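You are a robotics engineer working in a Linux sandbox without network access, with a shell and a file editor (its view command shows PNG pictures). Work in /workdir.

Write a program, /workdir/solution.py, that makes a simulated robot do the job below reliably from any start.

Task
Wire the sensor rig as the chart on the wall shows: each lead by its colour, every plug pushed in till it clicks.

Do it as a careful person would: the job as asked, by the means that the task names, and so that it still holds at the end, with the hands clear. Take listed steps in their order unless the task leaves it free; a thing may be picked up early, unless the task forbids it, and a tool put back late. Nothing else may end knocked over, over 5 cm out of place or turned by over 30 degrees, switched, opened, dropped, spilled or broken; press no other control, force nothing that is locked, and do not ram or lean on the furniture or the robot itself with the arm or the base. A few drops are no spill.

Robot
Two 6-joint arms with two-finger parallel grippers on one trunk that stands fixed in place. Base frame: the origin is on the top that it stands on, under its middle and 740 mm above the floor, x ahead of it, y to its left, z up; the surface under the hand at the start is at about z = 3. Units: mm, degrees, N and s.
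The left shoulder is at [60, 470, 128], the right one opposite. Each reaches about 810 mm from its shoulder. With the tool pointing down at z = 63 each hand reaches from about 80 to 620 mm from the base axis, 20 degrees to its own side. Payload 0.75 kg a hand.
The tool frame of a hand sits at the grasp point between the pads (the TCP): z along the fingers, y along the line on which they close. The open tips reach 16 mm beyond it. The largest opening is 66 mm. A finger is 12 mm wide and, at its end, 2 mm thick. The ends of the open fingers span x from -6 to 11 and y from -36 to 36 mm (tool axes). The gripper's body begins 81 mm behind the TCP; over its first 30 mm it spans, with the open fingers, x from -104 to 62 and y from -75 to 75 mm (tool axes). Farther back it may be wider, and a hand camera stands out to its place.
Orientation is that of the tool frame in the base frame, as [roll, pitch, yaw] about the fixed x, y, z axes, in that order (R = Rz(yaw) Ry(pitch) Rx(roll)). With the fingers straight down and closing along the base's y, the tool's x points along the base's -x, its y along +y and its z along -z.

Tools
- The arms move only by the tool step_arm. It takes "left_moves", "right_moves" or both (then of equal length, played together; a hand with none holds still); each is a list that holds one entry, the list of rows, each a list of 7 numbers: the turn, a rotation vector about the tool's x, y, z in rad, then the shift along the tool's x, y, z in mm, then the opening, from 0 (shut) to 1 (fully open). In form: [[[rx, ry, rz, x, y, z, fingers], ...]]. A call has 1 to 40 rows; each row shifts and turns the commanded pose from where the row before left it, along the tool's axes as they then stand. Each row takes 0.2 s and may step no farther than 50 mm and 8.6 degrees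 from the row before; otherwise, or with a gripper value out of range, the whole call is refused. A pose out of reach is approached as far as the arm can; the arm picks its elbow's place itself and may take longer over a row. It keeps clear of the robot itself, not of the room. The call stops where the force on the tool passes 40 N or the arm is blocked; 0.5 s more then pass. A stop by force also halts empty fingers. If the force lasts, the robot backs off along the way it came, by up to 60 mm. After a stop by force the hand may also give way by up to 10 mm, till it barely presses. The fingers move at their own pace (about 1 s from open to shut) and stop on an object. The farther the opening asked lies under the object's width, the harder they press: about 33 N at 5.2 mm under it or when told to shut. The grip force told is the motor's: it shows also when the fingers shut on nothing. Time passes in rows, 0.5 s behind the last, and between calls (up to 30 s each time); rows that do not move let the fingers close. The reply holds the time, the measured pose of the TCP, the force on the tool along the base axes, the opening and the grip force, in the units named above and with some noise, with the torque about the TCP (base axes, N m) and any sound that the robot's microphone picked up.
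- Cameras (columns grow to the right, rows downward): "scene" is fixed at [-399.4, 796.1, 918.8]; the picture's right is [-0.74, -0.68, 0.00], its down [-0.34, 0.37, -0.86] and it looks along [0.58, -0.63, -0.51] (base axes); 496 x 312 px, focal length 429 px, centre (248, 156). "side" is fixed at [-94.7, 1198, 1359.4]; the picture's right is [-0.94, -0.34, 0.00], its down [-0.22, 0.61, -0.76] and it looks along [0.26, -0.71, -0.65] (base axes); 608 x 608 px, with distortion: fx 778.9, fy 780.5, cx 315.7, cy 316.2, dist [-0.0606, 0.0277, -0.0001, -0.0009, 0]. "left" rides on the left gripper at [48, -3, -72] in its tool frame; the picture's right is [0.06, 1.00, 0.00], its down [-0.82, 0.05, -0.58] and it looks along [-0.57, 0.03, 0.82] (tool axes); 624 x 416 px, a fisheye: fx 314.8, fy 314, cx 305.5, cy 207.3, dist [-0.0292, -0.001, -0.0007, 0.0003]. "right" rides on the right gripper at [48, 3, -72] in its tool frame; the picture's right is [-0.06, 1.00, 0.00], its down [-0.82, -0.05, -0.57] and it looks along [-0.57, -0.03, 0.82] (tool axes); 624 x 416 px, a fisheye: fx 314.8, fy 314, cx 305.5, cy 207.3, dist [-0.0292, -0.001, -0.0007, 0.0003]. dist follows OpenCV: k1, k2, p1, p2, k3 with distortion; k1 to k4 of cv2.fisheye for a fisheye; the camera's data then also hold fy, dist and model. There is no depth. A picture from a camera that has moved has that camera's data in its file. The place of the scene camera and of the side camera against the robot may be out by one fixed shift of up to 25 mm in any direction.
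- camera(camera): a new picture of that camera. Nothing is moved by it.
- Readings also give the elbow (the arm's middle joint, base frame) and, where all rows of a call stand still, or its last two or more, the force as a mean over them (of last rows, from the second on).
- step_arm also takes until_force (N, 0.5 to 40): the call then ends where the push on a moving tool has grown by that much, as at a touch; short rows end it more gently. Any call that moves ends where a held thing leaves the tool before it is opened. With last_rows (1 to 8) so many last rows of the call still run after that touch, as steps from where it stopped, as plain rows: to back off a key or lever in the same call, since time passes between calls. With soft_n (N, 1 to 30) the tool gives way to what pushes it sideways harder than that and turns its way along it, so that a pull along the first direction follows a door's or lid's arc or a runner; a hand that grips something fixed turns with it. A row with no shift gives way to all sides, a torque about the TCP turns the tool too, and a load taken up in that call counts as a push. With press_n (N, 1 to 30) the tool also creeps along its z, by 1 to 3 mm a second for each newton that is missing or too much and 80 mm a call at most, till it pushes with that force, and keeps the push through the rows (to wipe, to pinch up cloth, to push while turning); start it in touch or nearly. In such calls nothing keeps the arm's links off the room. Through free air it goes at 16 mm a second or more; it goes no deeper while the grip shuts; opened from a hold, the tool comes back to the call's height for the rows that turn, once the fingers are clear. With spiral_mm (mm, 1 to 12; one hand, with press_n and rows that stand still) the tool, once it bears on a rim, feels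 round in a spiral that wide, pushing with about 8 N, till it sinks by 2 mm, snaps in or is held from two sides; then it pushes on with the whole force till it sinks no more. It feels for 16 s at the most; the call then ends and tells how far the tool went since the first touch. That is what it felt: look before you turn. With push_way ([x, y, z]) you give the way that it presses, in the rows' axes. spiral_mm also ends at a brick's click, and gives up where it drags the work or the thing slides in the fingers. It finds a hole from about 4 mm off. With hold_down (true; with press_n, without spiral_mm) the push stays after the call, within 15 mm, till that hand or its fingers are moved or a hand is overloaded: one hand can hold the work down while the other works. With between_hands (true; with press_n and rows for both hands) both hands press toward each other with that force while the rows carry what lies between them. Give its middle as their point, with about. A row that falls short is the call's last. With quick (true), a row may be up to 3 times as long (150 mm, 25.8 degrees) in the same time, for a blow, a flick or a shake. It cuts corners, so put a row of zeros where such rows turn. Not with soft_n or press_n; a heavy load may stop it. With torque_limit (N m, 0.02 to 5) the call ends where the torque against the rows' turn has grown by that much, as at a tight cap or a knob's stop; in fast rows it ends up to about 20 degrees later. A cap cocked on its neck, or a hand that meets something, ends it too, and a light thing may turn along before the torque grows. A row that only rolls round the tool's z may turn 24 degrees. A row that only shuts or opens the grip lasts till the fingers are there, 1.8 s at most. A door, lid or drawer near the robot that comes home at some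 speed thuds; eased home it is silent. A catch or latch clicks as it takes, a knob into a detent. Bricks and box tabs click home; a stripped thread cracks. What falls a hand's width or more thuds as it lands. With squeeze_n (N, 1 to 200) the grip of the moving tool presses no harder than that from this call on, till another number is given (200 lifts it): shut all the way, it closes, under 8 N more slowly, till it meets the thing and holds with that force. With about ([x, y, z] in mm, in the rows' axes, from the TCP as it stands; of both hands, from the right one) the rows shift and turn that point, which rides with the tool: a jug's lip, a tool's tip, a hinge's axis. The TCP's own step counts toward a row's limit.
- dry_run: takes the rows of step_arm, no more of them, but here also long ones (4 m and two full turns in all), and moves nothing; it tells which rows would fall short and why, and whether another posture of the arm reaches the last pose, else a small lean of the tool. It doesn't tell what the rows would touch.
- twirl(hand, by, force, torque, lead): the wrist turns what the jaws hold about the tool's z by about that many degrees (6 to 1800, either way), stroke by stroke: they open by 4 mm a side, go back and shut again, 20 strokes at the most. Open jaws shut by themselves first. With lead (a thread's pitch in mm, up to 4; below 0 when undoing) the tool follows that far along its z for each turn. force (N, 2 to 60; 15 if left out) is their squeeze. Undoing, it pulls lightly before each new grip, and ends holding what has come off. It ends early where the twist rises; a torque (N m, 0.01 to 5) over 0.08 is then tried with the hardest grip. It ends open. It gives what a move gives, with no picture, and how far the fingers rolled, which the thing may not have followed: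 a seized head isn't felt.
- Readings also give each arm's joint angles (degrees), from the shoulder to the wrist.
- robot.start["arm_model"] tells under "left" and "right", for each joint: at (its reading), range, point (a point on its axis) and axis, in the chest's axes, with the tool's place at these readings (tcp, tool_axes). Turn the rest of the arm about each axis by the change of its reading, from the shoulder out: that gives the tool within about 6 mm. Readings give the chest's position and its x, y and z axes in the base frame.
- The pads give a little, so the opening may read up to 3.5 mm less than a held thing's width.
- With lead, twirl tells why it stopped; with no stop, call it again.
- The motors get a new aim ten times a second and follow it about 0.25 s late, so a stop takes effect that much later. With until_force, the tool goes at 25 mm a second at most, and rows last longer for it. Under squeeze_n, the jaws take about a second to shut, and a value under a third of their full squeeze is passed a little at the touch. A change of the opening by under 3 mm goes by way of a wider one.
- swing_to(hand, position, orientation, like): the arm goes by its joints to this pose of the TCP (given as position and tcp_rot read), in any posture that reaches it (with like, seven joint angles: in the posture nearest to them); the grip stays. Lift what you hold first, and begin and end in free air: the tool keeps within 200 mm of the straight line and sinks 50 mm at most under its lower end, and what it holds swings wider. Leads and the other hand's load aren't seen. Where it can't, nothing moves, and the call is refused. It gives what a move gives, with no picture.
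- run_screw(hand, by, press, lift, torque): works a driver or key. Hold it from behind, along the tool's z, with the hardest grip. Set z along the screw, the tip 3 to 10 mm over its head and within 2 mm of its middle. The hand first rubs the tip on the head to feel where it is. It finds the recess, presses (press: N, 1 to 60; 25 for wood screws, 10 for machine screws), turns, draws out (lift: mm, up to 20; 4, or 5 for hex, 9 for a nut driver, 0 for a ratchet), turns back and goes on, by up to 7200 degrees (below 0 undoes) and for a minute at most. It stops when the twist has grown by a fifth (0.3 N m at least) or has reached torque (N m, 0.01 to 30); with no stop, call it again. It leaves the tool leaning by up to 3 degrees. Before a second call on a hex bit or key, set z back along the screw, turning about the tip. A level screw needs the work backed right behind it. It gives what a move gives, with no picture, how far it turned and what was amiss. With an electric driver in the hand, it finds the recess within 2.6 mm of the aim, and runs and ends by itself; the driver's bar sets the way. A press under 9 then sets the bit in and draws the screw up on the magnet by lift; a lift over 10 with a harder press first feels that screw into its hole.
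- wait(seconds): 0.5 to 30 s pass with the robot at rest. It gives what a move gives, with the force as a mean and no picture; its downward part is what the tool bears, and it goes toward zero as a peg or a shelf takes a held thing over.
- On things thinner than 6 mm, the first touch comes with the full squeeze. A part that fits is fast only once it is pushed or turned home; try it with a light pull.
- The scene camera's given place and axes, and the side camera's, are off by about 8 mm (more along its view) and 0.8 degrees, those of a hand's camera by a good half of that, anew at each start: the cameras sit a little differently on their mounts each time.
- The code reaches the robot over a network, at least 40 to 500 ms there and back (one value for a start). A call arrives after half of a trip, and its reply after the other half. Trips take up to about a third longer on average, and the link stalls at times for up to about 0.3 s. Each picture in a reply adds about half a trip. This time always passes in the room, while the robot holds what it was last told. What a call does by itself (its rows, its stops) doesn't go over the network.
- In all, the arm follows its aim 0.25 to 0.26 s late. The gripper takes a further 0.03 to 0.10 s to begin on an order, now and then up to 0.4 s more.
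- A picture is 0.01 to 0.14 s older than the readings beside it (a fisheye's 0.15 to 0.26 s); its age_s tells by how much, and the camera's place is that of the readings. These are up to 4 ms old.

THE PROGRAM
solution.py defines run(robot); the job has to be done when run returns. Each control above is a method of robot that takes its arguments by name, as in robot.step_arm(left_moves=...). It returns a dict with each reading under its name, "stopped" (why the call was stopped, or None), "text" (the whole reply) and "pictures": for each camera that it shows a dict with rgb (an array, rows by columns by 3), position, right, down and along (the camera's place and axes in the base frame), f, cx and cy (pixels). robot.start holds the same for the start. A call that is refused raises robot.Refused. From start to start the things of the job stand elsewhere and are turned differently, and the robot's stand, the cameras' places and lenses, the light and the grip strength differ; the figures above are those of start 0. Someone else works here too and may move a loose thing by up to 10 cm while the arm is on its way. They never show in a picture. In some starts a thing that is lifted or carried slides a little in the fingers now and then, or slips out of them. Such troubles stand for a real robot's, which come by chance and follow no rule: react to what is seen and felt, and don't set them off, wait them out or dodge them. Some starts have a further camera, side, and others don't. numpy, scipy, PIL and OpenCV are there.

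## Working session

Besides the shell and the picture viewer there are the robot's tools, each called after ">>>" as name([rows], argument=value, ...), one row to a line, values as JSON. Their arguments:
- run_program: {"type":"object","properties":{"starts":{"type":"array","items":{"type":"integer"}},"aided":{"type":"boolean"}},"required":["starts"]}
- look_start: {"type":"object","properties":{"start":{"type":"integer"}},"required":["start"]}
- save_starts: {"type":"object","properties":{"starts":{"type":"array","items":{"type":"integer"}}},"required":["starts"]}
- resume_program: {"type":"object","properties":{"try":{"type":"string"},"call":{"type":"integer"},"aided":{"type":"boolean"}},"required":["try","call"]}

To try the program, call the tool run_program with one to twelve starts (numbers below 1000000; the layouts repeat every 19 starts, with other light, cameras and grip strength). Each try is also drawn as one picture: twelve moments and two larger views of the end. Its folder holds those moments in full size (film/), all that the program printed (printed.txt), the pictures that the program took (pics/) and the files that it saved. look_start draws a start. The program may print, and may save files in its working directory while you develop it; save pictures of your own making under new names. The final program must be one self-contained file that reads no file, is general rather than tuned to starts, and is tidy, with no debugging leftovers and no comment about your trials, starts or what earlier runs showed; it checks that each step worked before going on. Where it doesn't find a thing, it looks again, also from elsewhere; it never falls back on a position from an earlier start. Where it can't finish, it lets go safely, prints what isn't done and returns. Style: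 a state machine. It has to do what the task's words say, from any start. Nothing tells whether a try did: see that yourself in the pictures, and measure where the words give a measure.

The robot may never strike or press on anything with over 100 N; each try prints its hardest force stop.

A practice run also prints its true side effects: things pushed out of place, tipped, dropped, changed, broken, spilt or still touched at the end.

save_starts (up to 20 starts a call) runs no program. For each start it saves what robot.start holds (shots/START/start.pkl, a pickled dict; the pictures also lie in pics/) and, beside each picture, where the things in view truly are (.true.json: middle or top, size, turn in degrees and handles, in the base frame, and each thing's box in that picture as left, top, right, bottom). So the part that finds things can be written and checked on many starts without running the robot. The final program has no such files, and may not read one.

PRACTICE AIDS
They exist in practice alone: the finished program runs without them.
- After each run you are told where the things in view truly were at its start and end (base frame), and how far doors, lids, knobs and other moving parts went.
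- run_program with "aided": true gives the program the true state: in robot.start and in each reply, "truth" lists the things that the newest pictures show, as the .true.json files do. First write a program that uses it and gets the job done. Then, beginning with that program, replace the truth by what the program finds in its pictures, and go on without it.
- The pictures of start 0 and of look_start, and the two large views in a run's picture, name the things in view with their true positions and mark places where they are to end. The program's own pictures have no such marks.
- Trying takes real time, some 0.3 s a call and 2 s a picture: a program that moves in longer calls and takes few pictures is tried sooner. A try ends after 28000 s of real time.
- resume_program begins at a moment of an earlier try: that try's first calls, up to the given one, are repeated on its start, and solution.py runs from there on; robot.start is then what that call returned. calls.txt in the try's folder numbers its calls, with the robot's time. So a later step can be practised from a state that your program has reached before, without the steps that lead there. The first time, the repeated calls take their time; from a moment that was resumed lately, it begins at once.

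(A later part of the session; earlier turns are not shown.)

View /workdir/tmp/m_scene0.png

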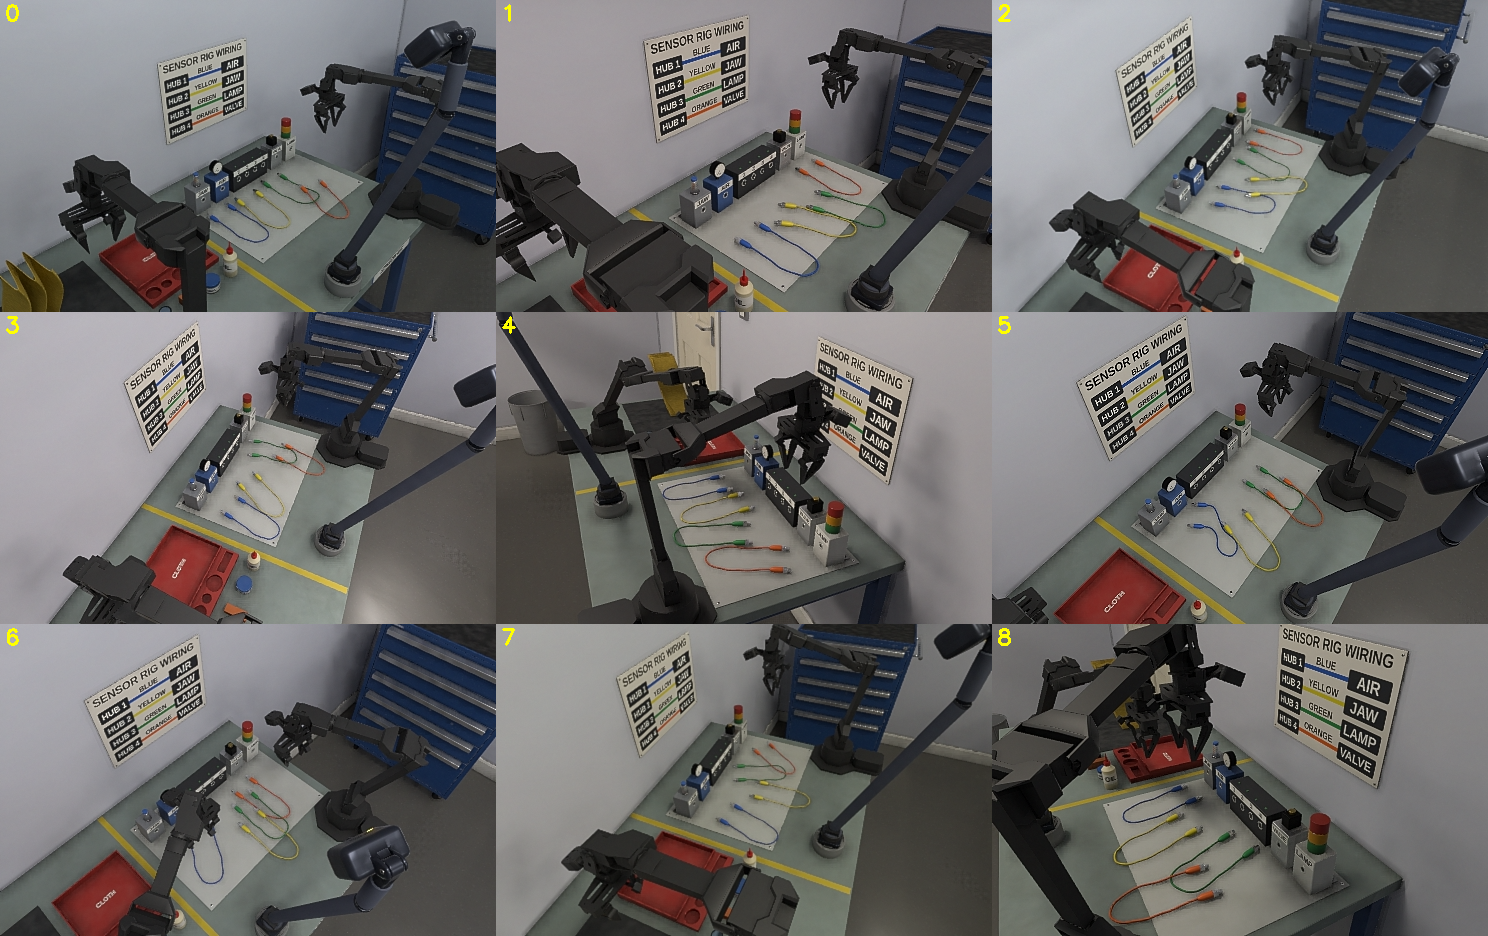

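View /workdir/tmp/m_scene1.png

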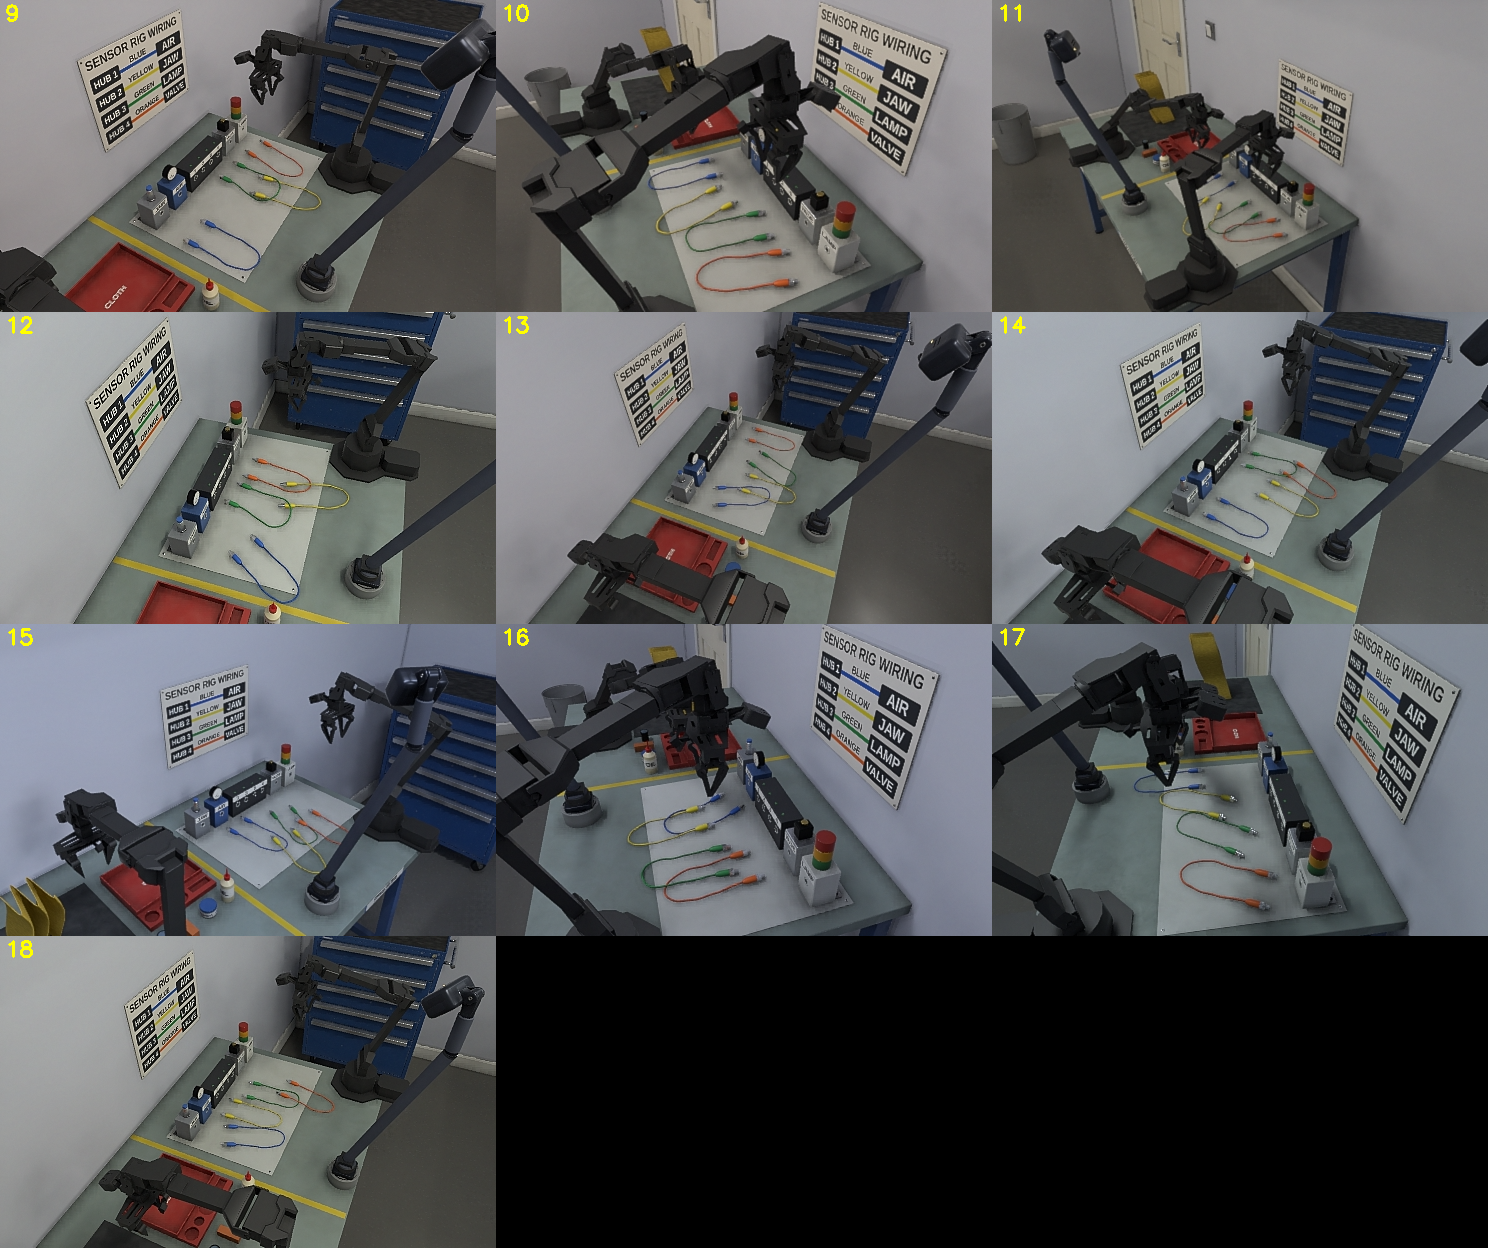

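View /workdir/tmp/m_right0.png

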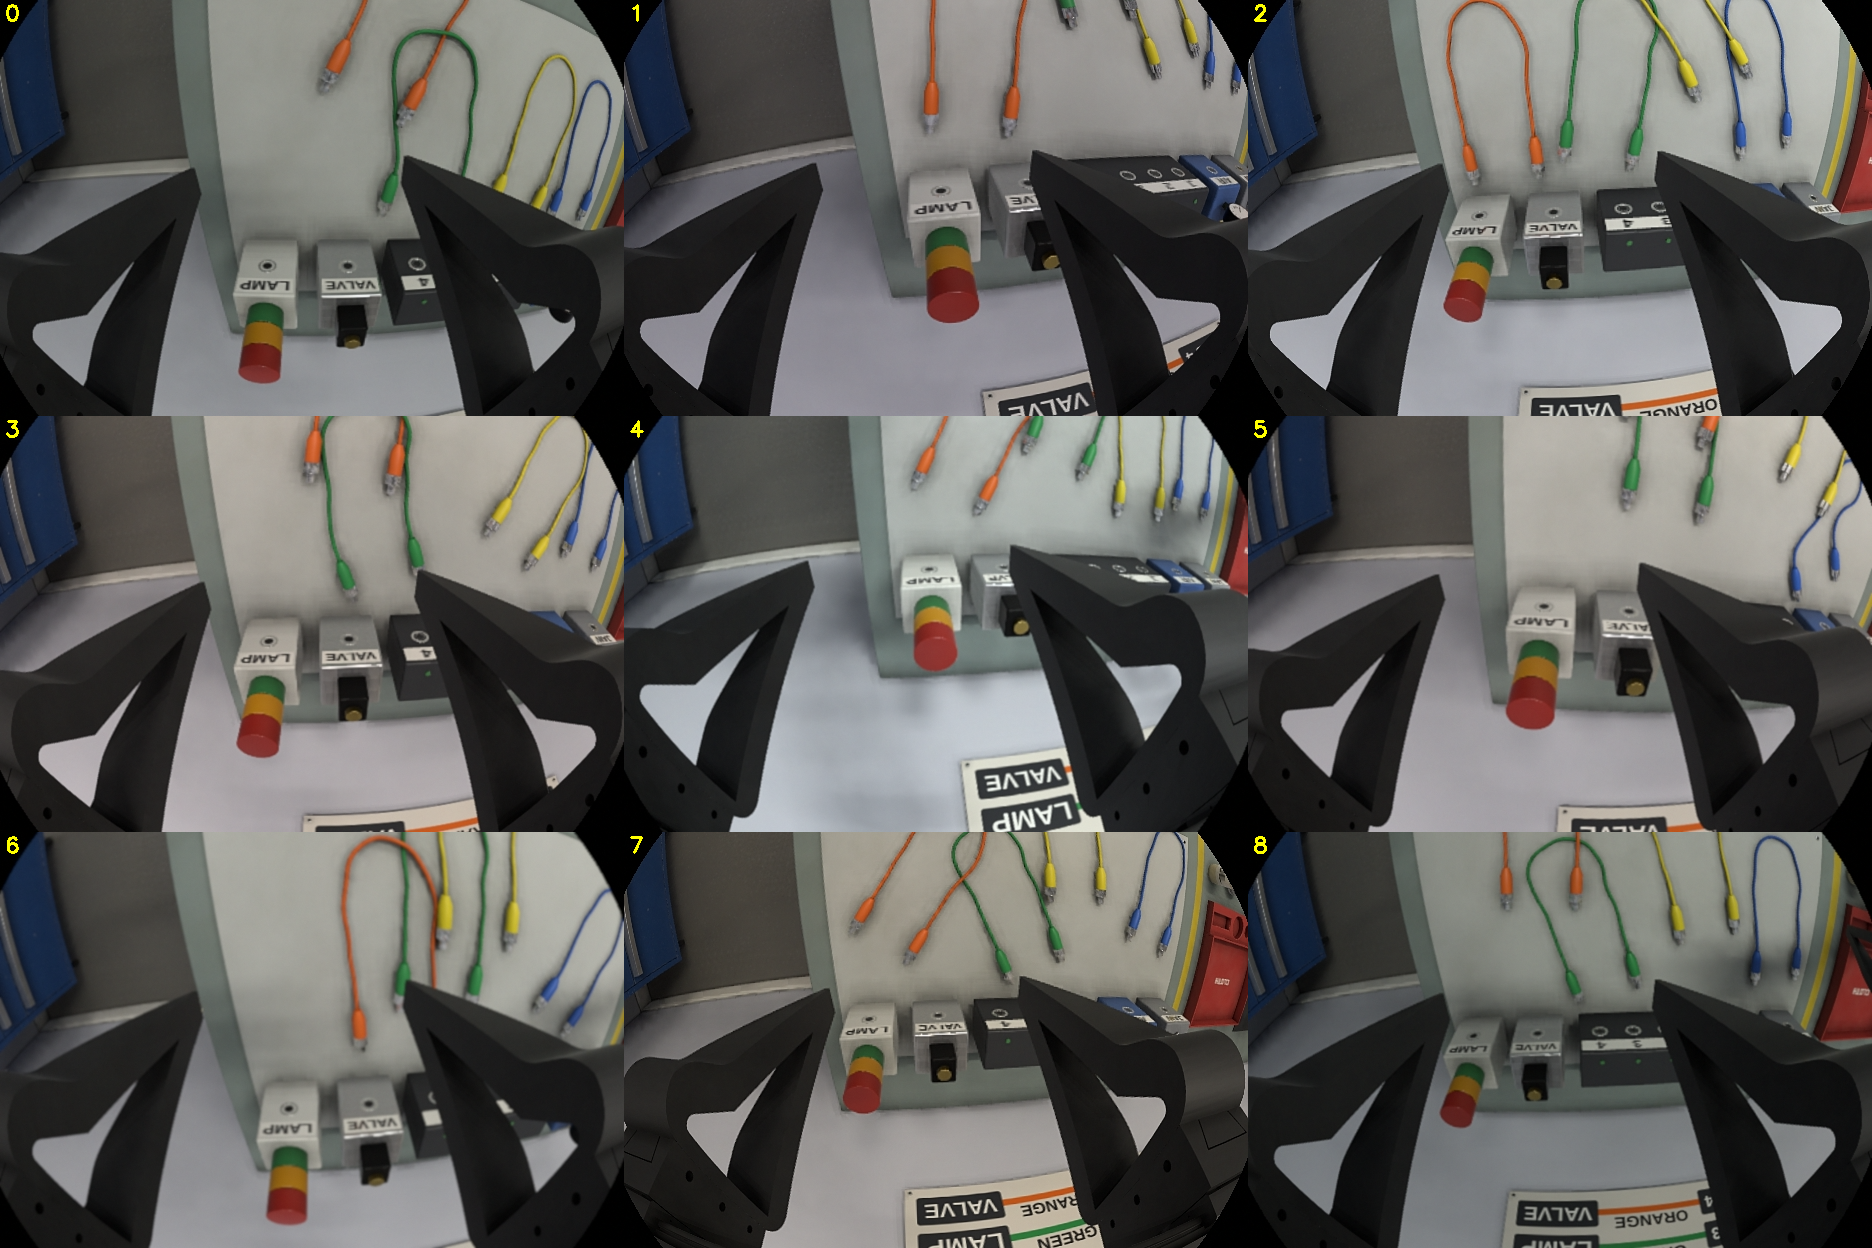

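```bash
cd /workdir; python3 -c "
import json,numpy as np
for i in range(19):
    T={}
    for c in ('scene','side','right','left'):
        for t in json.load(open(f'shots/{i}/pics/000_{c}.true.json'))['things']:
            T[(t['name'],tuple(t['centre']))]=t
    print(i,'; '.join(f\"{k[0][0]}({t['centre'][0]:.0f},{t['centre'][1]:.0f},{t['centre'][2]:.0f},{t['yaw']+90:.0f},{t['tilt']})\" for k,t in sorted(T.items()) if 'plug' in k[0]), sorted({k[0] for k in T if 'plug' not in k[0] and 'lead' not in k[0]}))
"
```

```text
0 b(474,-33,11,0,90); b(474,51,11,0,90); g(461,-305,11,-8,90); g(473,-221,11,-8,90); o(320,-369,11,-23,90); o(353,-292,11,-23,90); y(456,-158,11,-10,90); y(469,-75,11,-10,90) ['black loupe', 'marking blue tin', 'orange oilstone', 'red caddy']
1 b(340,33,11,1,90); b(341,-51,11,1,90); g(272,-213,11,15,90); g(293,-294,11,15,90); o(404,-442,11,-7,90); o(414,-358,11,-7,90); y(303,-99,11,28,90); y(343,-172,11,28,90) ['black loupe', 'marking blue tin', 'orange oilstone', 'red caddy']
2 b(390,-17,11,13,90); b(409,-98,11,13,90); g(407,-331,11,-9,90); g(421,-248,11,-10,90); o(426,-367,11,2,90); o(429,-451,11,2,90); y(299,-112,11,36,90); y(334,-181,11,28,89) ['black loupe', 'marking blue tin', 'orange oilstone', 'red caddy']
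3 b(360,-36,11,-11,90); b(376,46,11,-11,90); g(402,-269,11,19,90); g(428,-349,11,19,90); o(286,-381,11,-9,90); o(299,-299,11,-9,90); y(344,-170,11,-29,90); y(385,-97,11,-29,90) ['black loupe', 'marking blue tin', 'orange oilstone', 'red caddy']
4 b(360,-41,11,-3,90); b(365,43,11,-3,90); g(313,-307,11,-20,90); g(341,-228,11,-20,90); o(362,-442,11,-25,90); o(397,-366,11,-25,90); y(383,-83,11,2,90); y(386,-167,11,2,90) ['marking blue tin', 'orange oilstone', 'red caddy', 'small oiler']
5 b(398,-29,11,30,90); b(440,-101,11,30,90); g(350,-357,11,-4,90); g(355,-272,11,-3,90); o(252,-362,11,-9,90); o(271,-277,11,-15,88); y(284,-161,11,-19,90); y(311,-83,11,-19,90) ['black loupe', 'marking blue tin', 'orange oilstone', 'red caddy']
6 b(371,-110,11,-30,90); b(412,-37,11,-30,90); g(358,-311,11,-2,90); g(361,-226,11,-2,90); o(401,-272,11,5,90); o(408,-356,11,5,90); y(288,-269,11,0,90); y(288,-186,11,0,90) ['marking blue tin', 'orange oilstone', 'red caddy', 'small oiler']
7 b(349,-39,11,-13,90); b(368,43,11,-13,90); g(392,-176,11,25,90); g(428,-252,11,25,90); o(350,-443,11,-35,90); o(397,-375,11,-32,90); y(297,-111,11,5,90); y(304,-194,11,5,90) ['black loupe', 'marking blue tin', 'orange oilstone', 'red caddy']
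8 b(389,58,11,9,90); b(402,-25,11,9,90); g(410,-218,11,17,90); g(435,-298,11,17,90); o(291,-374,11,-5,90); o(298,-290,11,-5,89); y(324,-79,11,14,90); y(345,-160,11,14,90) ['marking blue tin', 'orange oilstone', 'red caddy', 'small oiler']
9 b(359,-23,11,-1,90); b(360,61,11,-1,90); g(411,-298,11,-4,90); g(416,-213,11,-4,90); o(386,-453,11,-13,90); o(405,-371,11,-13,90); y(285,-202,11,8,90); y(297,-285,11,8,90) ['black loupe', 'marking blue tin', 'orange oilstone', 'red caddy']
10 b(345,-33,11,-3,90); b(349,51,11,-3,90); g(379,-316,11,-11,90); g(395,-233,11,-11,90); o(367,-453,11,-17,90); o(391,-373,11,-17,90); y(323,-91,11,13,90); y(341,-173,11,11,90) ['marking blue tin', 'orange oilstone', 'red caddy', 'small oiler']
11 b(382,-1,11,15,90); b(404,-82,11,15,90); g(374,-307,11,9,90); g(377,-225,11,7,90); o(383,-448,11,-22,90); o(409,-368,11,-18,90); y(260,-116,11,27,90); y(281,-184,11,45,88) ['marking blue tin', 'orange oilstone', 'red caddy', 'small oiler']
12 b(313,-37,11,-33,90); b(358,34,11,-33,90); g(414,-231,11,-12,90); g(431,-148,11,-12,90); o(397,-356,11,-7,90); o(407,-273,11,-7,90); y(260,-188,11,16,90); y(275,-278,11,17,89) ['black loupe', 'marking blue tin', 'orange oilstone', 'red caddy']
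13 b(363,33,11,26,90); b(399,-43,11,26,90); g(300,-293,11,-21,90); g(330,-215,11,-21,90); o(387,-439,11,-1,90); o(389,-355,11,-1,90); y(305,-150,11,0,90); y(305,-67,11,0,90) ['black loupe', 'marking blue tin', 'orange oilstone', 'red caddy']
14 b(412,-41,11,-4,90); b(418,42,11,-4,90); g(416,-250,11,7,90); g(426,-334,11,7,90); o(238,-356,11,-20,90); o(267,-277,11,-20,90); y(288,-210,11,-8,90); y(300,-127,11,-8,90) ['black loupe', 'marking blue tin', 'orange oilstone', 'red caddy']
15 b(418,-43,11,8,90); b(429,-126,11,8,90); g(348,-299,11,-21,90); g(378,-221,11,-21,90); o(277,-340,11,-1,90); o(278,-256,11,0,90); y(254,-194,11,-15,89); y(276,-113,11,-16,90) ['black loupe', 'marking blue tin', 'orange oilstone', 'red caddy']
16 b(382,-38,11,28,90); b(422,-112,11,28,90); g(331,-330,11,-4,90); g(336,-247,11,-4,90); o(379,-282,11,4,90); o(385,-366,11,4,90); y(309,-74,11,7,90); y(318,-157,11,7,90) ['marking blue tin', 'orange oilstone', 'red caddy', 'small oiler']
17 b(319,-23,11,-1,90); b(320,61,11,-1,90); g(401,-298,11,-34,90); g(448,-228,11,-34,90); o(432,-451,11,-24,90); o(467,-375,11,-24,90); y(370,-163,11,-29,90); y(412,-93,11,-31,90) ['marking blue tin', 'orange oilstone', 'red caddy', 'small oiler']
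18 b(401,34,11,21,90); b(431,-44,11,21,90); g(435,-212,11,6,90); g(443,-296,11,6,90); o(304,-361,11,-9,90); o(317,-278,11,-8,89); y(467,-89,11,4,90); y(472,-172,11,4,90) ['black loupe', 'marking blue tin', 'orange oilstone', 'red caddy']
```

```bash
cd /workdir; cat > tmp/base.py <<'E'
import numpy as np, cv2, pickle, time
from scipy.spatial.transform import Rotation as Rot
np.set_printoptions(precision=2, suppress=True, linewidth=170)
DOWN=np.diag([-1.,1.,-1.])
def rot(rpy): return Rot.from_euler('xyz',rpy,degrees=True).as_matrix()
def att(yaw=0,pitch=0,roll=0):
    # pitch>0: fingers lean forward
    return Rot.from_euler('ZYX',[yaw,-pitch,roll],degrees=True).as_matrix()@DOWN
class Arm:
    def __init__(s,robot,side):
        s.r=robot;s.side=side;s.last=robot.start
        s.p=s.pos();s.R=s.ori();s.g=1.;s.log=[]
    def pos(s): return np.array(s.last[s.side+'_position'],float)
    def ori(s): return rot(s.last[s.side+'_tcp_rot'])
    def rows(s,p,R,g,step=45,dstep=8,n=None):
        rv=Rot.from_matrix(s.R.T@R).as_rotvec()
        d=np.array(p,float)-s.p
        n=n or int(max(1,np.ceil(np.linalg.norm(d)/step),np.ceil(np.degrees(np.linalg.norm(rv))/dstep)))
        out=[];Rc=s.R.copy()
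        for i in range(n):
            out.append([*map(float,rv/n),*map(float,Rc.T@d/n),float(g)])
            Rc=Rc@Rot.from_rotvec(rv/n).as_matrix()
        return out
    def go(s,p=None,R=None,g=None,hold=0,step=45,n=None,**kw):
        p=s.p if p is None else np.array(p,float);R=s.R if R is None else R;g=s.g if g is None else g
        rows=s.rows(p,R,g,step,n=n)+[[0,0,0,0,0,0,float(g)]]*hold
        s.last=s.r.step_arm(**{s.side+'_moves':[rows]},**kw)
        s.p,s.R,s.g=p,R,g
        s.rep()
        return s.last
    def rep(s):
        L=s.last;k=s.side
        print(f"t={L['clock']:.1f} cmd",s.p,'err',s.pos()-s.p,'rerr',np.degrees(Rot.from_matrix(s.ori()@s.R.T).as_rotvec()),'F',L[k+'_wrist_force'],'gap',L[k+'_finger_gap'],L[k+'_grip_force'],L['stopped'],list(L.get('pictures',{})))
    def pic(s,cam=None):
        r=s.r.camera(camera=cam or s.side)
        s.log.append(r)
        return r
    def save(s): pickle.dump(s.log,open('log.pkl','wb'))
E
cat tmp/base.py > solution.py; cat >> solution.py <<'E'
def run(robot):
    a=Arm(robot,'right')
    r=a.go([330,-200,250],att(),hold=2); print(r['text']); print(r.keys())
    r=a.pic(); print(r['text']); print(r.keys())
    a.go(hold=2); a.go(hold=2)
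    a.go([330,-200,250],att(0,45),hold=2); a.pic()
    a.go([380,-150,300],att(0,60),hold=2); a.pic()
    a.go([450,-200,120],att(0,0),hold=2); a.pic()
    a.go([480,-200,60],att(0,0),hold=2); a.pic()
    a.go([480,-200,60],att(0,30),hold=2); a.pic()
    a.go([480,-370,60],att(0,30),hold=2); a.pic()
    a.go([480,-370,60],att(0,0),hold=2); a.pic()
    a.go([480,0,60],att(0,0),hold=2); a.pic()
    a.go([470,51,50],att(0,0),hold=2); a.pic()
    a.go([470,51,50],att(0,30),hold=2); a.pic()
    a.go([400,-200,250],att(),g=0,hold=5); a.pic()
    a.save()
E
```

```text
(no output)
```

>>> run_program(starts=[0], aided=true)

```text
start 0: the program ran to its end; ended at 33 s after 26 calls; force stops 0; side effects: none; picture: runs/002_start0/film.png
truly, at the start (base frame, mm): yellow lead middle [345.0, -97.0, 6.0]; yellow plug middle [469.0, -75.0, 11.0], turned -100.0 degrees; yellow plug middle [456.0, -158.0, 11.0], turned -100.0 degrees; blue lead middle [354.0, 9.0, 6.0]; blue plug middle [474.0, 51.0, 11.0], turned -90.0 degrees; blue plug middle [474.0, -33.0, 11.0], turned -90.0 degrees; orange lead middle [226.0, -284.0, 6.0]; orange plug middle [353.0, -292.0, 11.0], turned -113.0 degrees; orange plug middle [320.0, -369.0, 11.0], turned -113.0 degrees; green lead middle [349.0, -261.0, 7.0]; green plug middle [473.0, -221.0, 11.0], turned -98.0 degrees; green plug middle [461.0, -305.0, 11.0], turned -98.0 degrees; black loupe middle [260.0, 410.0, 20.0], turned -90.0 degrees; red caddy middle [450.0, 290.0, 15.0], turned -90.0 degrees; orange oilstone middle [250.0, 338.0, 13.0], turned 0.0 degrees; marking blue tin middle [260.0, 255.0, 16.0], turned -90.0 degrees
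truly, at the end (base frame, mm): yellow lead middle [345.0, -97.0, 6.0]; yellow plug middle [469.0, -75.0, 11.0], turned -100.0 degrees; yellow plug middle [456.0, -158.0, 11.0], turned -100.0 degrees; blue lead middle [354.0, 9.0, 6.0]; blue plug middle [474.0, 51.0, 11.0], turned -90.0 degrees; blue plug middle [474.0, -33.0, 11.0], turned -90.0 degrees; orange lead middle [226.0, -284.0, 6.0]; orange plug middle [353.0, -292.0, 11.0], turned -113.0 degrees; orange plug middle [320.0, -369.0, 11.0], turned -113.0 degrees; green lead middle [349.0, -261.0, 7.0]; green plug middle [473.0, -221.0, 11.0], turned -98.0 degrees; green plug middle [461.0, -305.0, 11.0], turned -98.0 degrees; black loupe middle [260.0, 410.0, 20.0], turned -90.0 degrees; red caddy middle [450.0, 290.0, 15.0], turned -90.0 degrees; orange oilstone middle [250.0, 338.0, 13.0], turned 0.0 degrees; marking blue tin middle [260.0, 255.0, 16.0], turned -90.0 degrees
2, -179.9]
right_wrist_force: [-4.9, -5.8, -5.0]
right_mean force: [-5.25, -5.37, -4.5]
right_ft_torque: [-0.04, 0.08, 0.07]
right_finger_gap: 66.3
right_grip_force: 0.1
right_joint angles: [45.0, 4.6, 0.0, 80.4, -0.3, 95.6, 44.8]
right_elbow: [118.1, -408.8, 421.3]
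right joints allow a turn about the tool's z of: [130.0, -220.0]
chest position: [0.1, -0.1, 128.0]
chest axes: [[1.0, 0.0, 0.0], [0.0, 1.0, 0.0], [0.0, 0.0, 1.0]]
dict_keys(['stopped', 'text', 'clock', 'left_position', 'left_tcp_rot', 'left_wrist_force', 'left_mean force', 'left_ft_torque', 'left_finger_gap', 'left_grip_force', 'left_joint angles', 'left_elbow', 'right_position', 'right_tcp_rot', 'right_wrist_force', 'right_mean force', 'right_ft_torque', 'right_finger_gap', 'right_grip_force', 'right_joint angles', 'right_elbow', "right joints allow a turn about the tool's z of", 'chest position', 'chest axes', 'truth', 'pictures'])
taken
dict_keys(['stopped', 'text', 'taken', 'truth', 'pictures'])
t=3.8 cmd [ 330. -200.  250.] err [-0.4 -2.  -1. ] rerr [-0.6  0.2  0.1] F [-5.2, -5.7, -4.3] gap 66.3 0.1 None []
t=5.2 cmd [ 330. -200.  250.] err [-0.3 -1.8 -0.8] rerr [-0.6  0.1  0.1] F [-4.5, -5.2, -3.1] gap 66.3 0.1 None []
t=7.5 cmd [ 330. -200.  250.] err [ 2.   1.1 -2.8] rerr [-0.85  0.1  -0.25] F [4.7, 5.2, 2.1] gap 66.3 0.1 None []
t=9.5 cmd [ 380. -150.  300.] err [-1.3 -3.9 -3.8] rerr [-1.11  0.28 -0.2 ] F [-2.3, -7.1, -2.4] gap 66.3 0.0 None []
t=12.7 cmd [ 450. -200.  120.] err [-0.9 -0.3 -2.4] rerr [-0.4 -0.2 -0.2] F [-6.9, -5.4, -1.5] gap 66.3 0.0 None []
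t=14.7 cmd [ 480. -200.   60.] err [-0.4  1.3 -3.5] rerr [-0.7  0.4  0.2] F [-7.2, -5.1, -0.2] gap 66.3 0.0 None []
t=17.2 cmd [ 480. -200.   60.] err [ 2.  -2.1 -7.9] rerr [-0.96  0.9  -0.14] F [6.9, 5.5, -1.9] gap 66.3 0.2 None []
t=19.6 cmd [ 480. -370.   60.] err [ 3.6  3.7 -6.7] rerr [-0.26  0.6  -0.15] F [7.6, 2.1, -2.1] gap 66.3 0.1 None []
t=22.0 cmd [ 480. -370.   60.] err [-2.   2.1 -0.7] rerr [-0.   0.4  0.1] F [-8.7, -2.0, -0.6] gap 66.3 0.0 None []
t=24.9 cmd [480.   0.  60.] err [  5.2 -61.2  -0.8] rerr [-0.5 -0.1  0.1] F [-5.0, -5.8, 1.8] gap 66.3 0.0 None []
t=26.3 cmd [470.  51.  50.] err [  12.9 -109.7    6.2] rerr [-0.7  0.1  0.2] F [-3.4, -3.1, 1.1] gap 66.3 0.1 None []
t=29.0 cmd [470.  51.  50.] err [   8.2 -110.2   -6.1] rerr [-1.57  0.68  0.31] F [7.2, 11.6, -1.1] gap 66.3 0.0 None []
t=32.8 cmd [ 400. -200.  250.] err [   7.8 -108.3    1.3] rerr [-0.9   1.1  -0.19] F [-0.8, 0.4, -4.1] gap 0.1 25.1 None []
```

```bash
cd /workdir; ls runs/002_start0 runs/002_start0/pics; head -30 runs/002_start0/printed.txt | cut -c1-300; cat runs/002_start0/calls.txt | cut -c1-200 | head; cat > tmp/m.py <<'E'
import sys,cv2,numpy as np
def mont(ims,n):
    h=max(i.shape[0] for i in ims);w=max(i.shape[1] for i in ims)
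    R=(len(ims)+n-1)//n
    o=np.zeros((R*h,n*w,3),np.uint8)
    for k,i in enumerate(ims):
        o[k//n*h:k//n*h+i.shape[0],k%n*w:k%n*w+i.shape[1]]=i
    return o
if __name__=='__main__':
    out,n=sys.argv[1],int(sys.argv[2])
    ims=[]
    for f in sys.argv[3:]:
        im=cv2.imread(f)
        if 'right' in f or 'left' in f: im=np.ascontiguousarray(im[::-1,::-1])
        cv2.putText(im,f.split('/')[-1][:-4],(5,20),0,0.6,(0,255,255),1); ims.append(im)
    cv2.imwrite(out,mont(ims,n))
E
python3 tmp/m.py tmp/a.png 3 runs/002_start0/pics/*_right.png
```

```text
runs/002_start0:
calls.txt
film
film.png
log.pkl
pics
printed.txt
solution.py

runs/002_start0/pics:
000_left.json
000_left.png
000_right.json
000_right.png
000_scene.json
000_scene.png
000_side.json
000_side.png
002_right.json
002_right.png
007_right.json
007_right.png
009_right.json
009_right.png
012_right.json
012_right.png
014_right.json
014_right.png
016_right.json
016_right.png
019_right.json
019_right.png
021_right.json
021_right.png
024_right.json
024_right.png
026_right.json
026_right.png
028_right.json
028_right.png
031_right.json
031_right.png
t=2.1 cmd [ 330. -200.  250.] err [-0.6 -2.2 -1.2] rerr [-0.6  0.2  0.1] F [-4.9, -5.8, -5.0] gap 66.3 0.1 None []
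clock: 2.1
left_position: [395.6, 469.1, 230.6]
left_tcp_rot: [179.7, -1.1, 180.0]
left_wrist_force: [-1.1, 0.0, -0.8]
left_mean force: [-1.5, 0.41, -0.79]
left_ft_torque: [-0.07, -0.01, -0.04]
left_finger_gap: 65.8
left_grip_force: 0.2
left_joint angles: [0.3, -3.8, 0.0, 94.0, -0.3, 90.9, 0.2]
left_elbow: [98.1, 470.4, 430.8]
right_position: [329.4, -202.2, 248.8]
right_tcp_rot: [-179.4, -0.2, -179.9]
right_wrist_force: [-4.9, -5.8, -5.0]
right_mean force: [-5.25, -5.37, -4.5]
right_ft_torque: [-0.04, 0.08, 0.07]
right_finger_gap: 66.3
right_grip_force: 0.1
right_joint angles: [45.0, 4.6, 0.0, 80.4, -0.3, 95.6, 44.8]
right_elbow: [118.1, -408.8, 421.3]
right joints allow a turn about the tool's z of: [130.0, -220.0]
chest position: [0.1, -0.1, 128.0]
chest axes: [[1.0, 0.0, 0.0], [0.0, 1.0, 0.0], [0.0, 0.0, 1.0]]
dict_keys(['stopped', 'text', 'clock', 'left_position', 'left_tcp_rot', 'left_wrist_force', 'left_mean force', 'left_ft_torque', 'left_finger_gap', 'left_grip_force', 'left_joint angles', 'left_elbow', 'right_position', 'right_tcp_rot', 'right_wrist_force', 'right_mean force', 'right_ft_torque', 'ri
taken
dict_keys(['stopped', 'text', 'taken', 'truth', 'pictures'])
t=3.8 cmd [ 330. -200.  250.] err [-0.4 -2.  -1. ] rerr [-0.6  0.2  0.1] F [-5.2, -5.7, -4.3] gap 66.3 0.1 None []
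t=5.2 cmd [ 330. -200.  250.] err [-0.3 -1.8 -0.8] rerr [-0.6  0.1  0.1] F [-4.5, -5.2, -3.1] gap 66.3 0.1 None []
t=7.5 cmd [ 330. -200.  250.] err [ 2.   1.1 -2.8] rerr [-0.85  0.1  -0.25] F [4.7, 5.2, 2.1] gap 66.3 0.1 None []
t=9.5 cmd [ 380. -150.  300.] err [-1.3 -3.9 -3.8] rerr [-1.11  0.28 -0.2 ] F [-2.3, -7.1, -2.4] gap 66.3 0.0 None []
1 2.1 s step_arm
2 2.3 s camera
3 3.8 s step_arm
4 5.2 s step_arm
5 7.5 s step_arm
6 7.8 s camera
7 9.5 s step_arm
8 9.8 s camera
9 12.7 s step_arm
10 13.0 s camera
```

View /workdir/tmp/a.png

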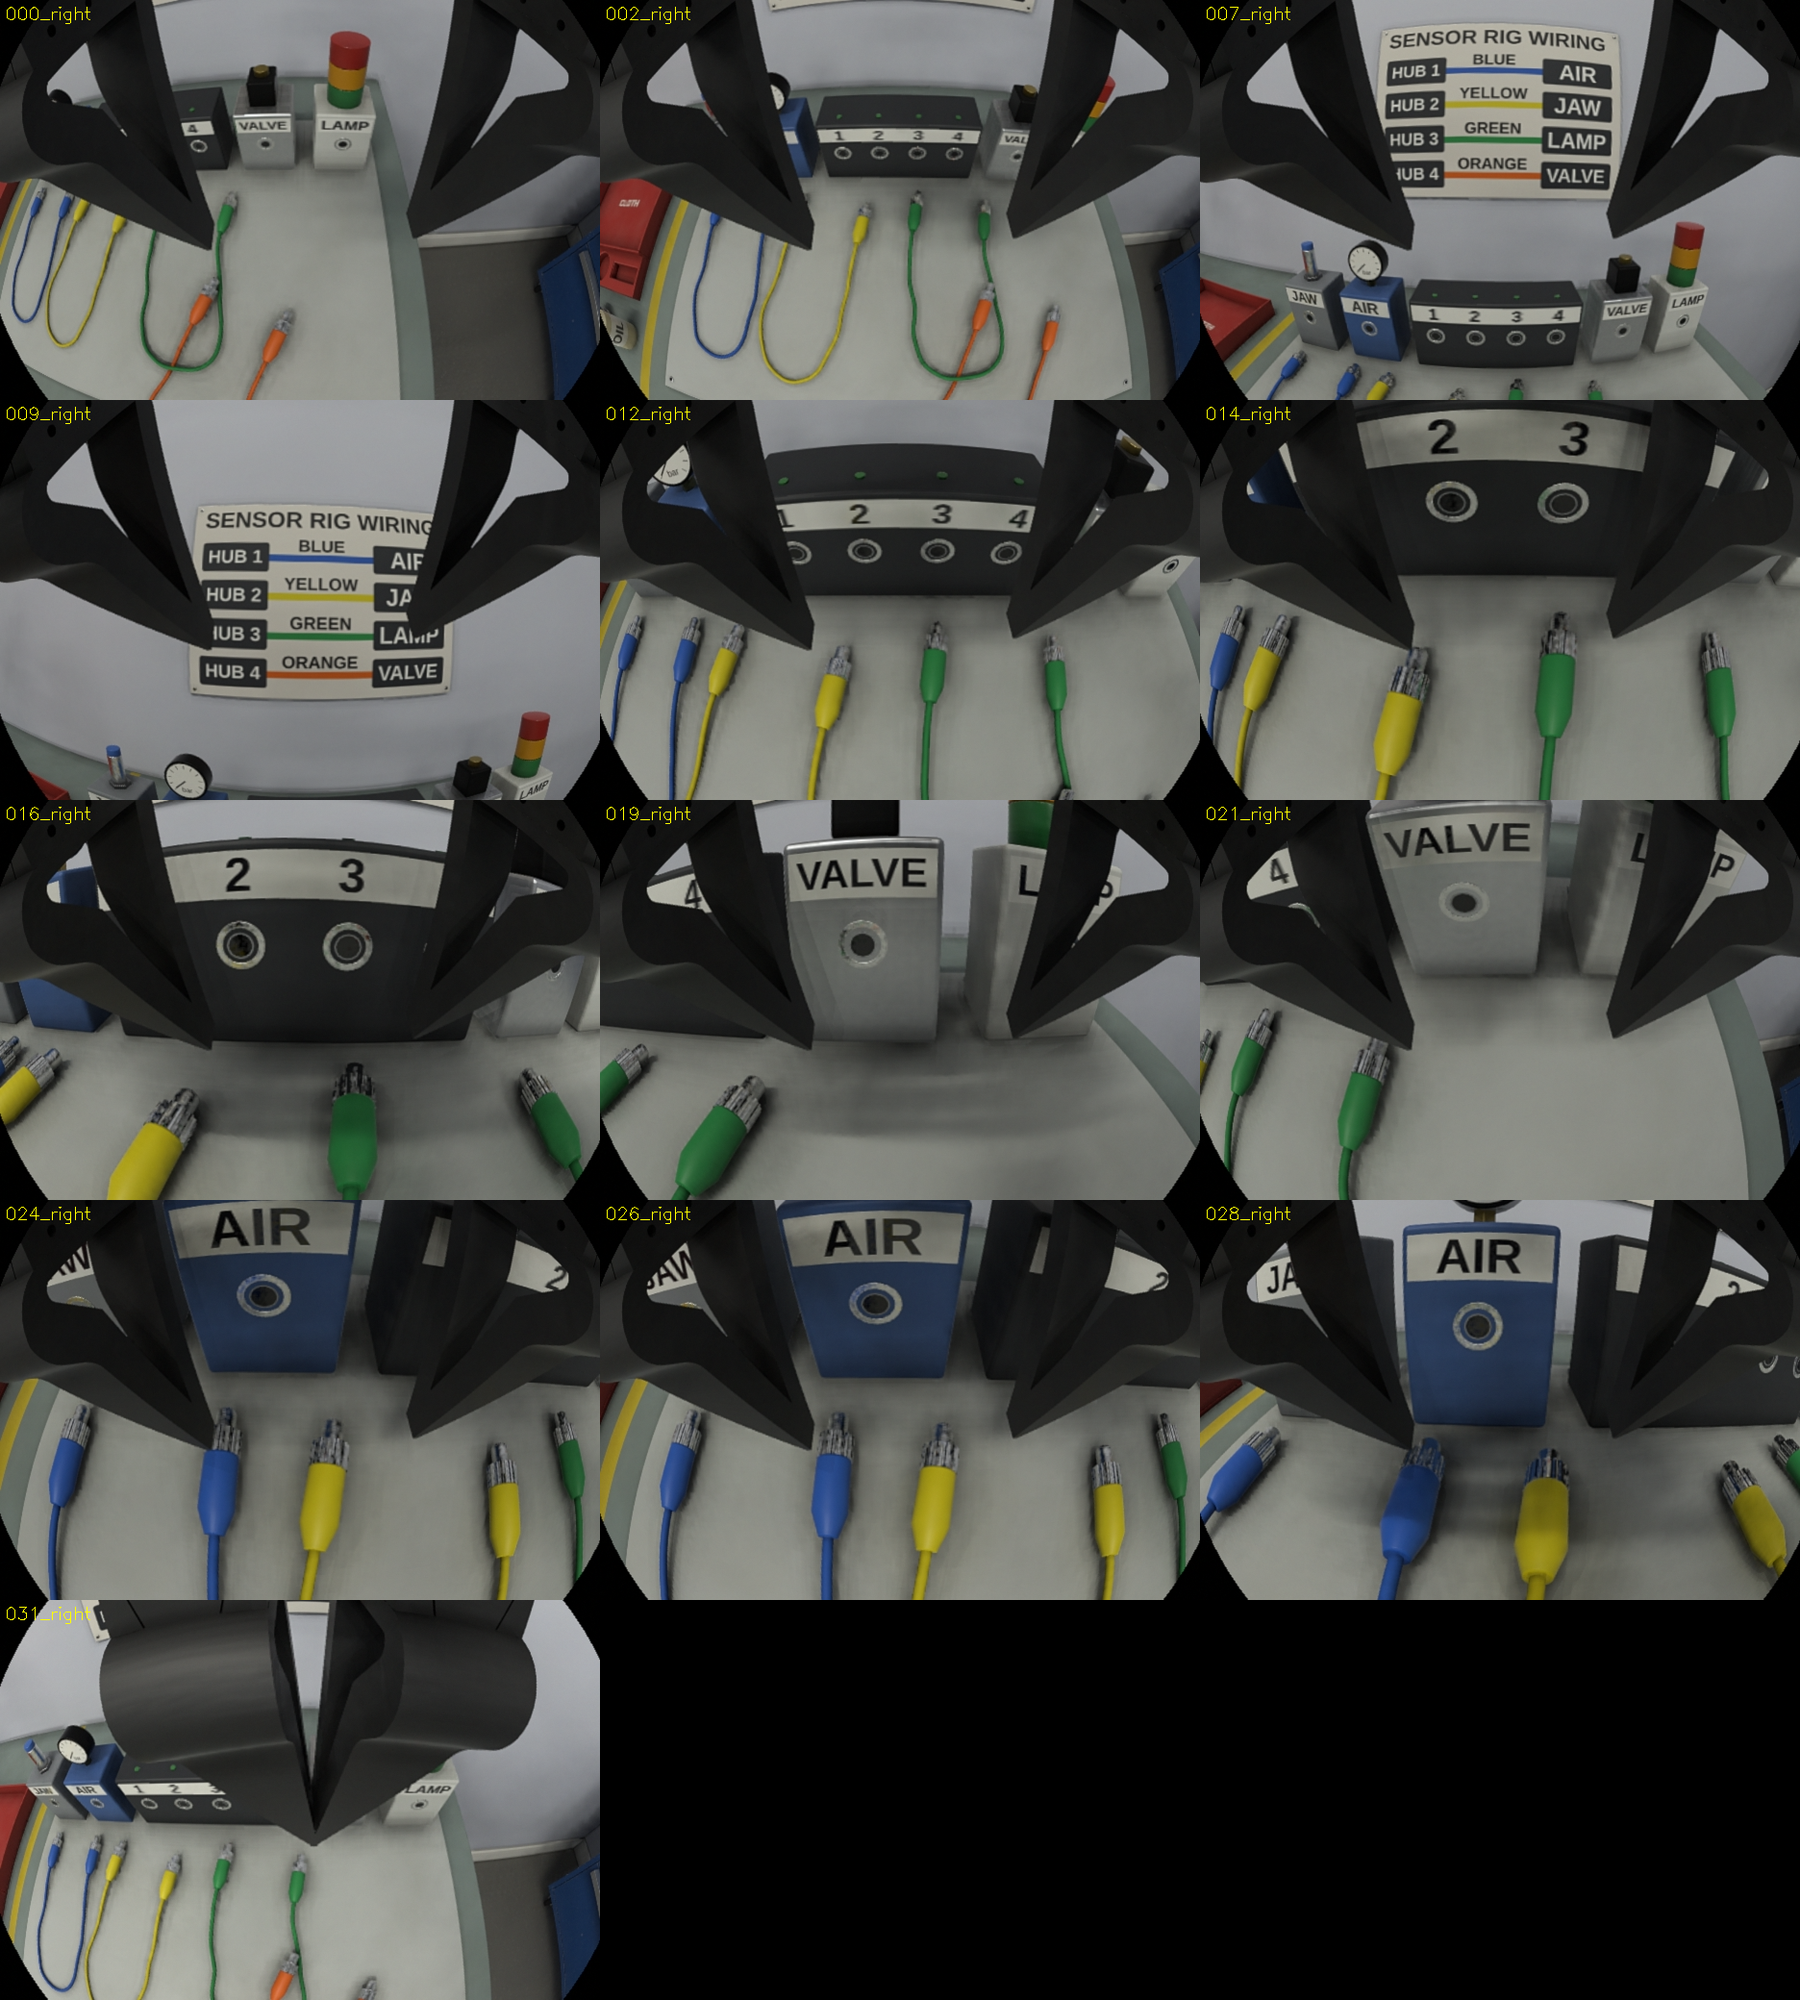

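```bash
cd /workdir; cat > tmp/mount.py <<'E'
import json,pickle,numpy as np
exec(open('tmp/base.py').read())
for i in range(19):
    s=pickle.load(open(f'shots/{i}/start.pkl','rb'))
    o=f'{i:2d} '
    for h in ('right','left'):
        c=s['pictures'][h];R=rot(s[h+'_tcp_rot']);p=np.array(s[h+'_position'])
        o+=f"{R.T@(c['position']-p)} {R.T@c['along']} {R.T@c['right']} "
    o+=f"{c['f']} {c['cx']} {c['cy']}"
    T={}
    for c in ('scene','side','right','left'):
        for t in json.load(open(f'shots/{i}/pics/000_{c}.true.json'))['things']: T[t['name']]=t
    print(o,T['red caddy']['centre'],T['red caddy']['yaw'])
E
python3 tmp/mount.py
python3 -c "
import cv2,numpy as np
a=cv2.imread('runs/002_start0/pics/014_right.png')[::-1,::-1]
b=cv2.imread('runs/002_start0/pics/016_right.png')[::-1,::-1]
c=cv2.imread('runs/002_start0/pics/019_right.png')[::-1,::-1]
o=np.hstack([cv2.resize(x,None,fx=3,fy=3,interpolation=cv2.INTER_CUBIC) for x in (a[70:370,180:420],b[100:400,200:420],c[100:400,80:320])])
cv2.imwrite('tmp/a.png',o)"
```

```text
 0 [ 49.07   2.08 -72.47] [-0.57 -0.03  0.82] [-0.06  1.    0.  ] [ 47.57  -3.08 -70.81] [-0.57  0.03  0.82] [0.06 1.   0.  ] 314.8 305.5 207.3 [450.0, 290.0, 15.0] -90.0
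 1 [ 48.57   1.63 -72.57] [-0.57 -0.04  0.82] [-0.06  1.   -0.  ] [ 48.76  -3.37 -69.89] [-0.57  0.03  0.82] [ 0.06  1.   -0.  ] 314.8 305.5 207.3 [400.0, 290.0, 15.0] -90.0
 2 [ 47.64   3.75 -72.8 ] [-0.57 -0.03  0.82] [-0.06  1.    0.  ] [ 47.78  -2.92 -71.3 ] [-0.57  0.03  0.82] [ 0.06  1.   -0.  ] 314.8 305.5 207.3 [400.0, 290.0, 15.0] -90.0
 3 [ 48.84   3.08 -72.37] [-0.57 -0.03  0.82] [-0.06  1.   -0.  ] [ 47.78  -3.22 -70.82] [-0.57  0.04  0.82] [ 0.06  1.   -0.  ] 314.8 305.5 207.3 [400.0, 290.0, 15.0] -90.0
 4 [ 47.58   1.43 -72.89] [-0.57 -0.03  0.82] [-0.06  1.   -0.  ] [ 47.34  -3.12 -70.92] [-0.57  0.03  0.82] [ 0.06  1.   -0.  ] 314.8 305.5 207.3 [400.0, 290.0, 15.0] -90.0
 5 [ 48.19   4.06 -72.4 ] [-0.57 -0.03  0.82] [-0.06  1.   -0.  ] [ 48.46  -2.9  -70.29] [-0.57  0.03  0.82] [ 0.06  1.   -0.  ] 314.8 305.5 207.3 [400.0, 290.0, 15.0] -90.0
 6 [ 46.44   4.12 -72.4 ] [-0.57 -0.03  0.82] [-0.06  1.    0.  ] [ 47.71  -2.55 -70.37] [-0.57  0.03  0.82] [0.06 1.   0.  ] 314.8 305.5 207.3 [400.0, 290.0, 15.0] -90.0
 7 [ 46.35   2.42 -72.69] [-0.57 -0.04  0.82] [-0.06  1.    0.  ] [ 47.57  -2.48 -70.8 ] [-0.57  0.03  0.82] [0.06 1.   0.  ] 314.8 305.5 207.3 [400.0, 290.0, 15.0] -90.0
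 8 [ 47.83   3.81 -72.3 ] [-0.57 -0.03  0.82] [-0.06  1.   -0.  ] [ 48.03  -2.71 -70.7 ] [-0.57  0.04  0.82] [0.06 1.   0.  ] 314.8 305.5 207.3 [400.0, 290.0, 15.0] -90.0
 9 [ 46.84   1.93 -72.28] [-0.57 -0.03  0.82] [-0.06  1.    0.  ] [ 47.08  -2.94 -70.93] [-0.57  0.04  0.82] [ 0.06  1.   -0.  ] 314.8 305.5 207.3 [400.0, 290.0, 15.0] -90.0
10 [ 48.67   2.63 -72.67] [-0.57 -0.04  0.82] [-0.06  1.    0.  ] [ 47.61  -3.54 -70.9 ] [-0.57  0.03  0.82] [0.06 1.   0.  ] 314.8 305.5 207.3 [400.0, 290.0, 15.0] -90.0
11 [ 48.97   3.47 -72.88] [-0.57 -0.04  0.82] [-0.06  1.    0.  ] [ 48.1   -3.11 -71.08] [-0.57  0.03  0.82] [0.06 1.   0.  ] 314.8 305.5 207.3 [400.0, 290.0, 15.0] -90.0
12 [ 46.74   2.17 -72.49] [-0.57 -0.04  0.82] [-0.06  1.    0.  ] [ 47.34  -2.52 -71.19] [-0.57  0.03  0.82] [0.06 1.   0.  ] 314.8 305.5 207.3 [400.0, 290.0, 15.0] -90.0
13 [ 46.54   2.15 -72.49] [-0.57 -0.03  0.82] [-0.06  1.   -0.  ] [ 46.97  -2.28 -71.12] [-0.57  0.03  0.82] [ 0.06  1.   -0.  ] 314.8 305.5 207.3 [400.0, 290.0, 15.0] -90.0
14 [ 49.05   1.89 -73.05] [-0.57 -0.03  0.82] [-0.06  1.   -0.  ] [ 47.35  -3.32 -70.81] [-0.57  0.04  0.82] [ 0.06  1.   -0.  ] 314.8 305.5 207.3 [400.0, 290.0, 15.0] -90.0
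15 [ 47.49   1.67 -72.64] [-0.57 -0.03  0.82] [-0.06  1.   -0.  ] [ 47.35  -3.08 -71.11] [-0.57  0.04  0.82] [ 0.06  1.   -0.  ] 314.8 305.5 207.3 [400.0, 290.0, 15.0] -90.0
16 [ 48.84   3.6  -72.86] [-0.57 -0.03  0.82] [-0.06  1.    0.  ] [ 48.01  -3.05 -70.88] [-0.57  0.03  0.82] [ 0.06  1.   -0.  ] 314.8 305.5 207.3 [400.0, 290.0, 15.0] -90.0
17 [ 47.93   1.85 -71.97] [-0.57 -0.03  0.82] [-0.06  1.   -0.  ] [ 47.32  -2.62 -70.89] [-0.57  0.03  0.82] [ 0.06  1.   -0.  ] 314.8 305.5 207.3 [450.0, 290.0, 15.0] -90.0
18 [ 47.95   1.22 -72.66] [-0.57 -0.03  0.82] [-0.06  1.   -0.  ] [ 47.08  -3.02 -70.91] [-0.57  0.03  0.82] [0.06 1.   0.  ] 314.8 305.5 207.3 [450.0, 290.0, 15.0] -90.0
```

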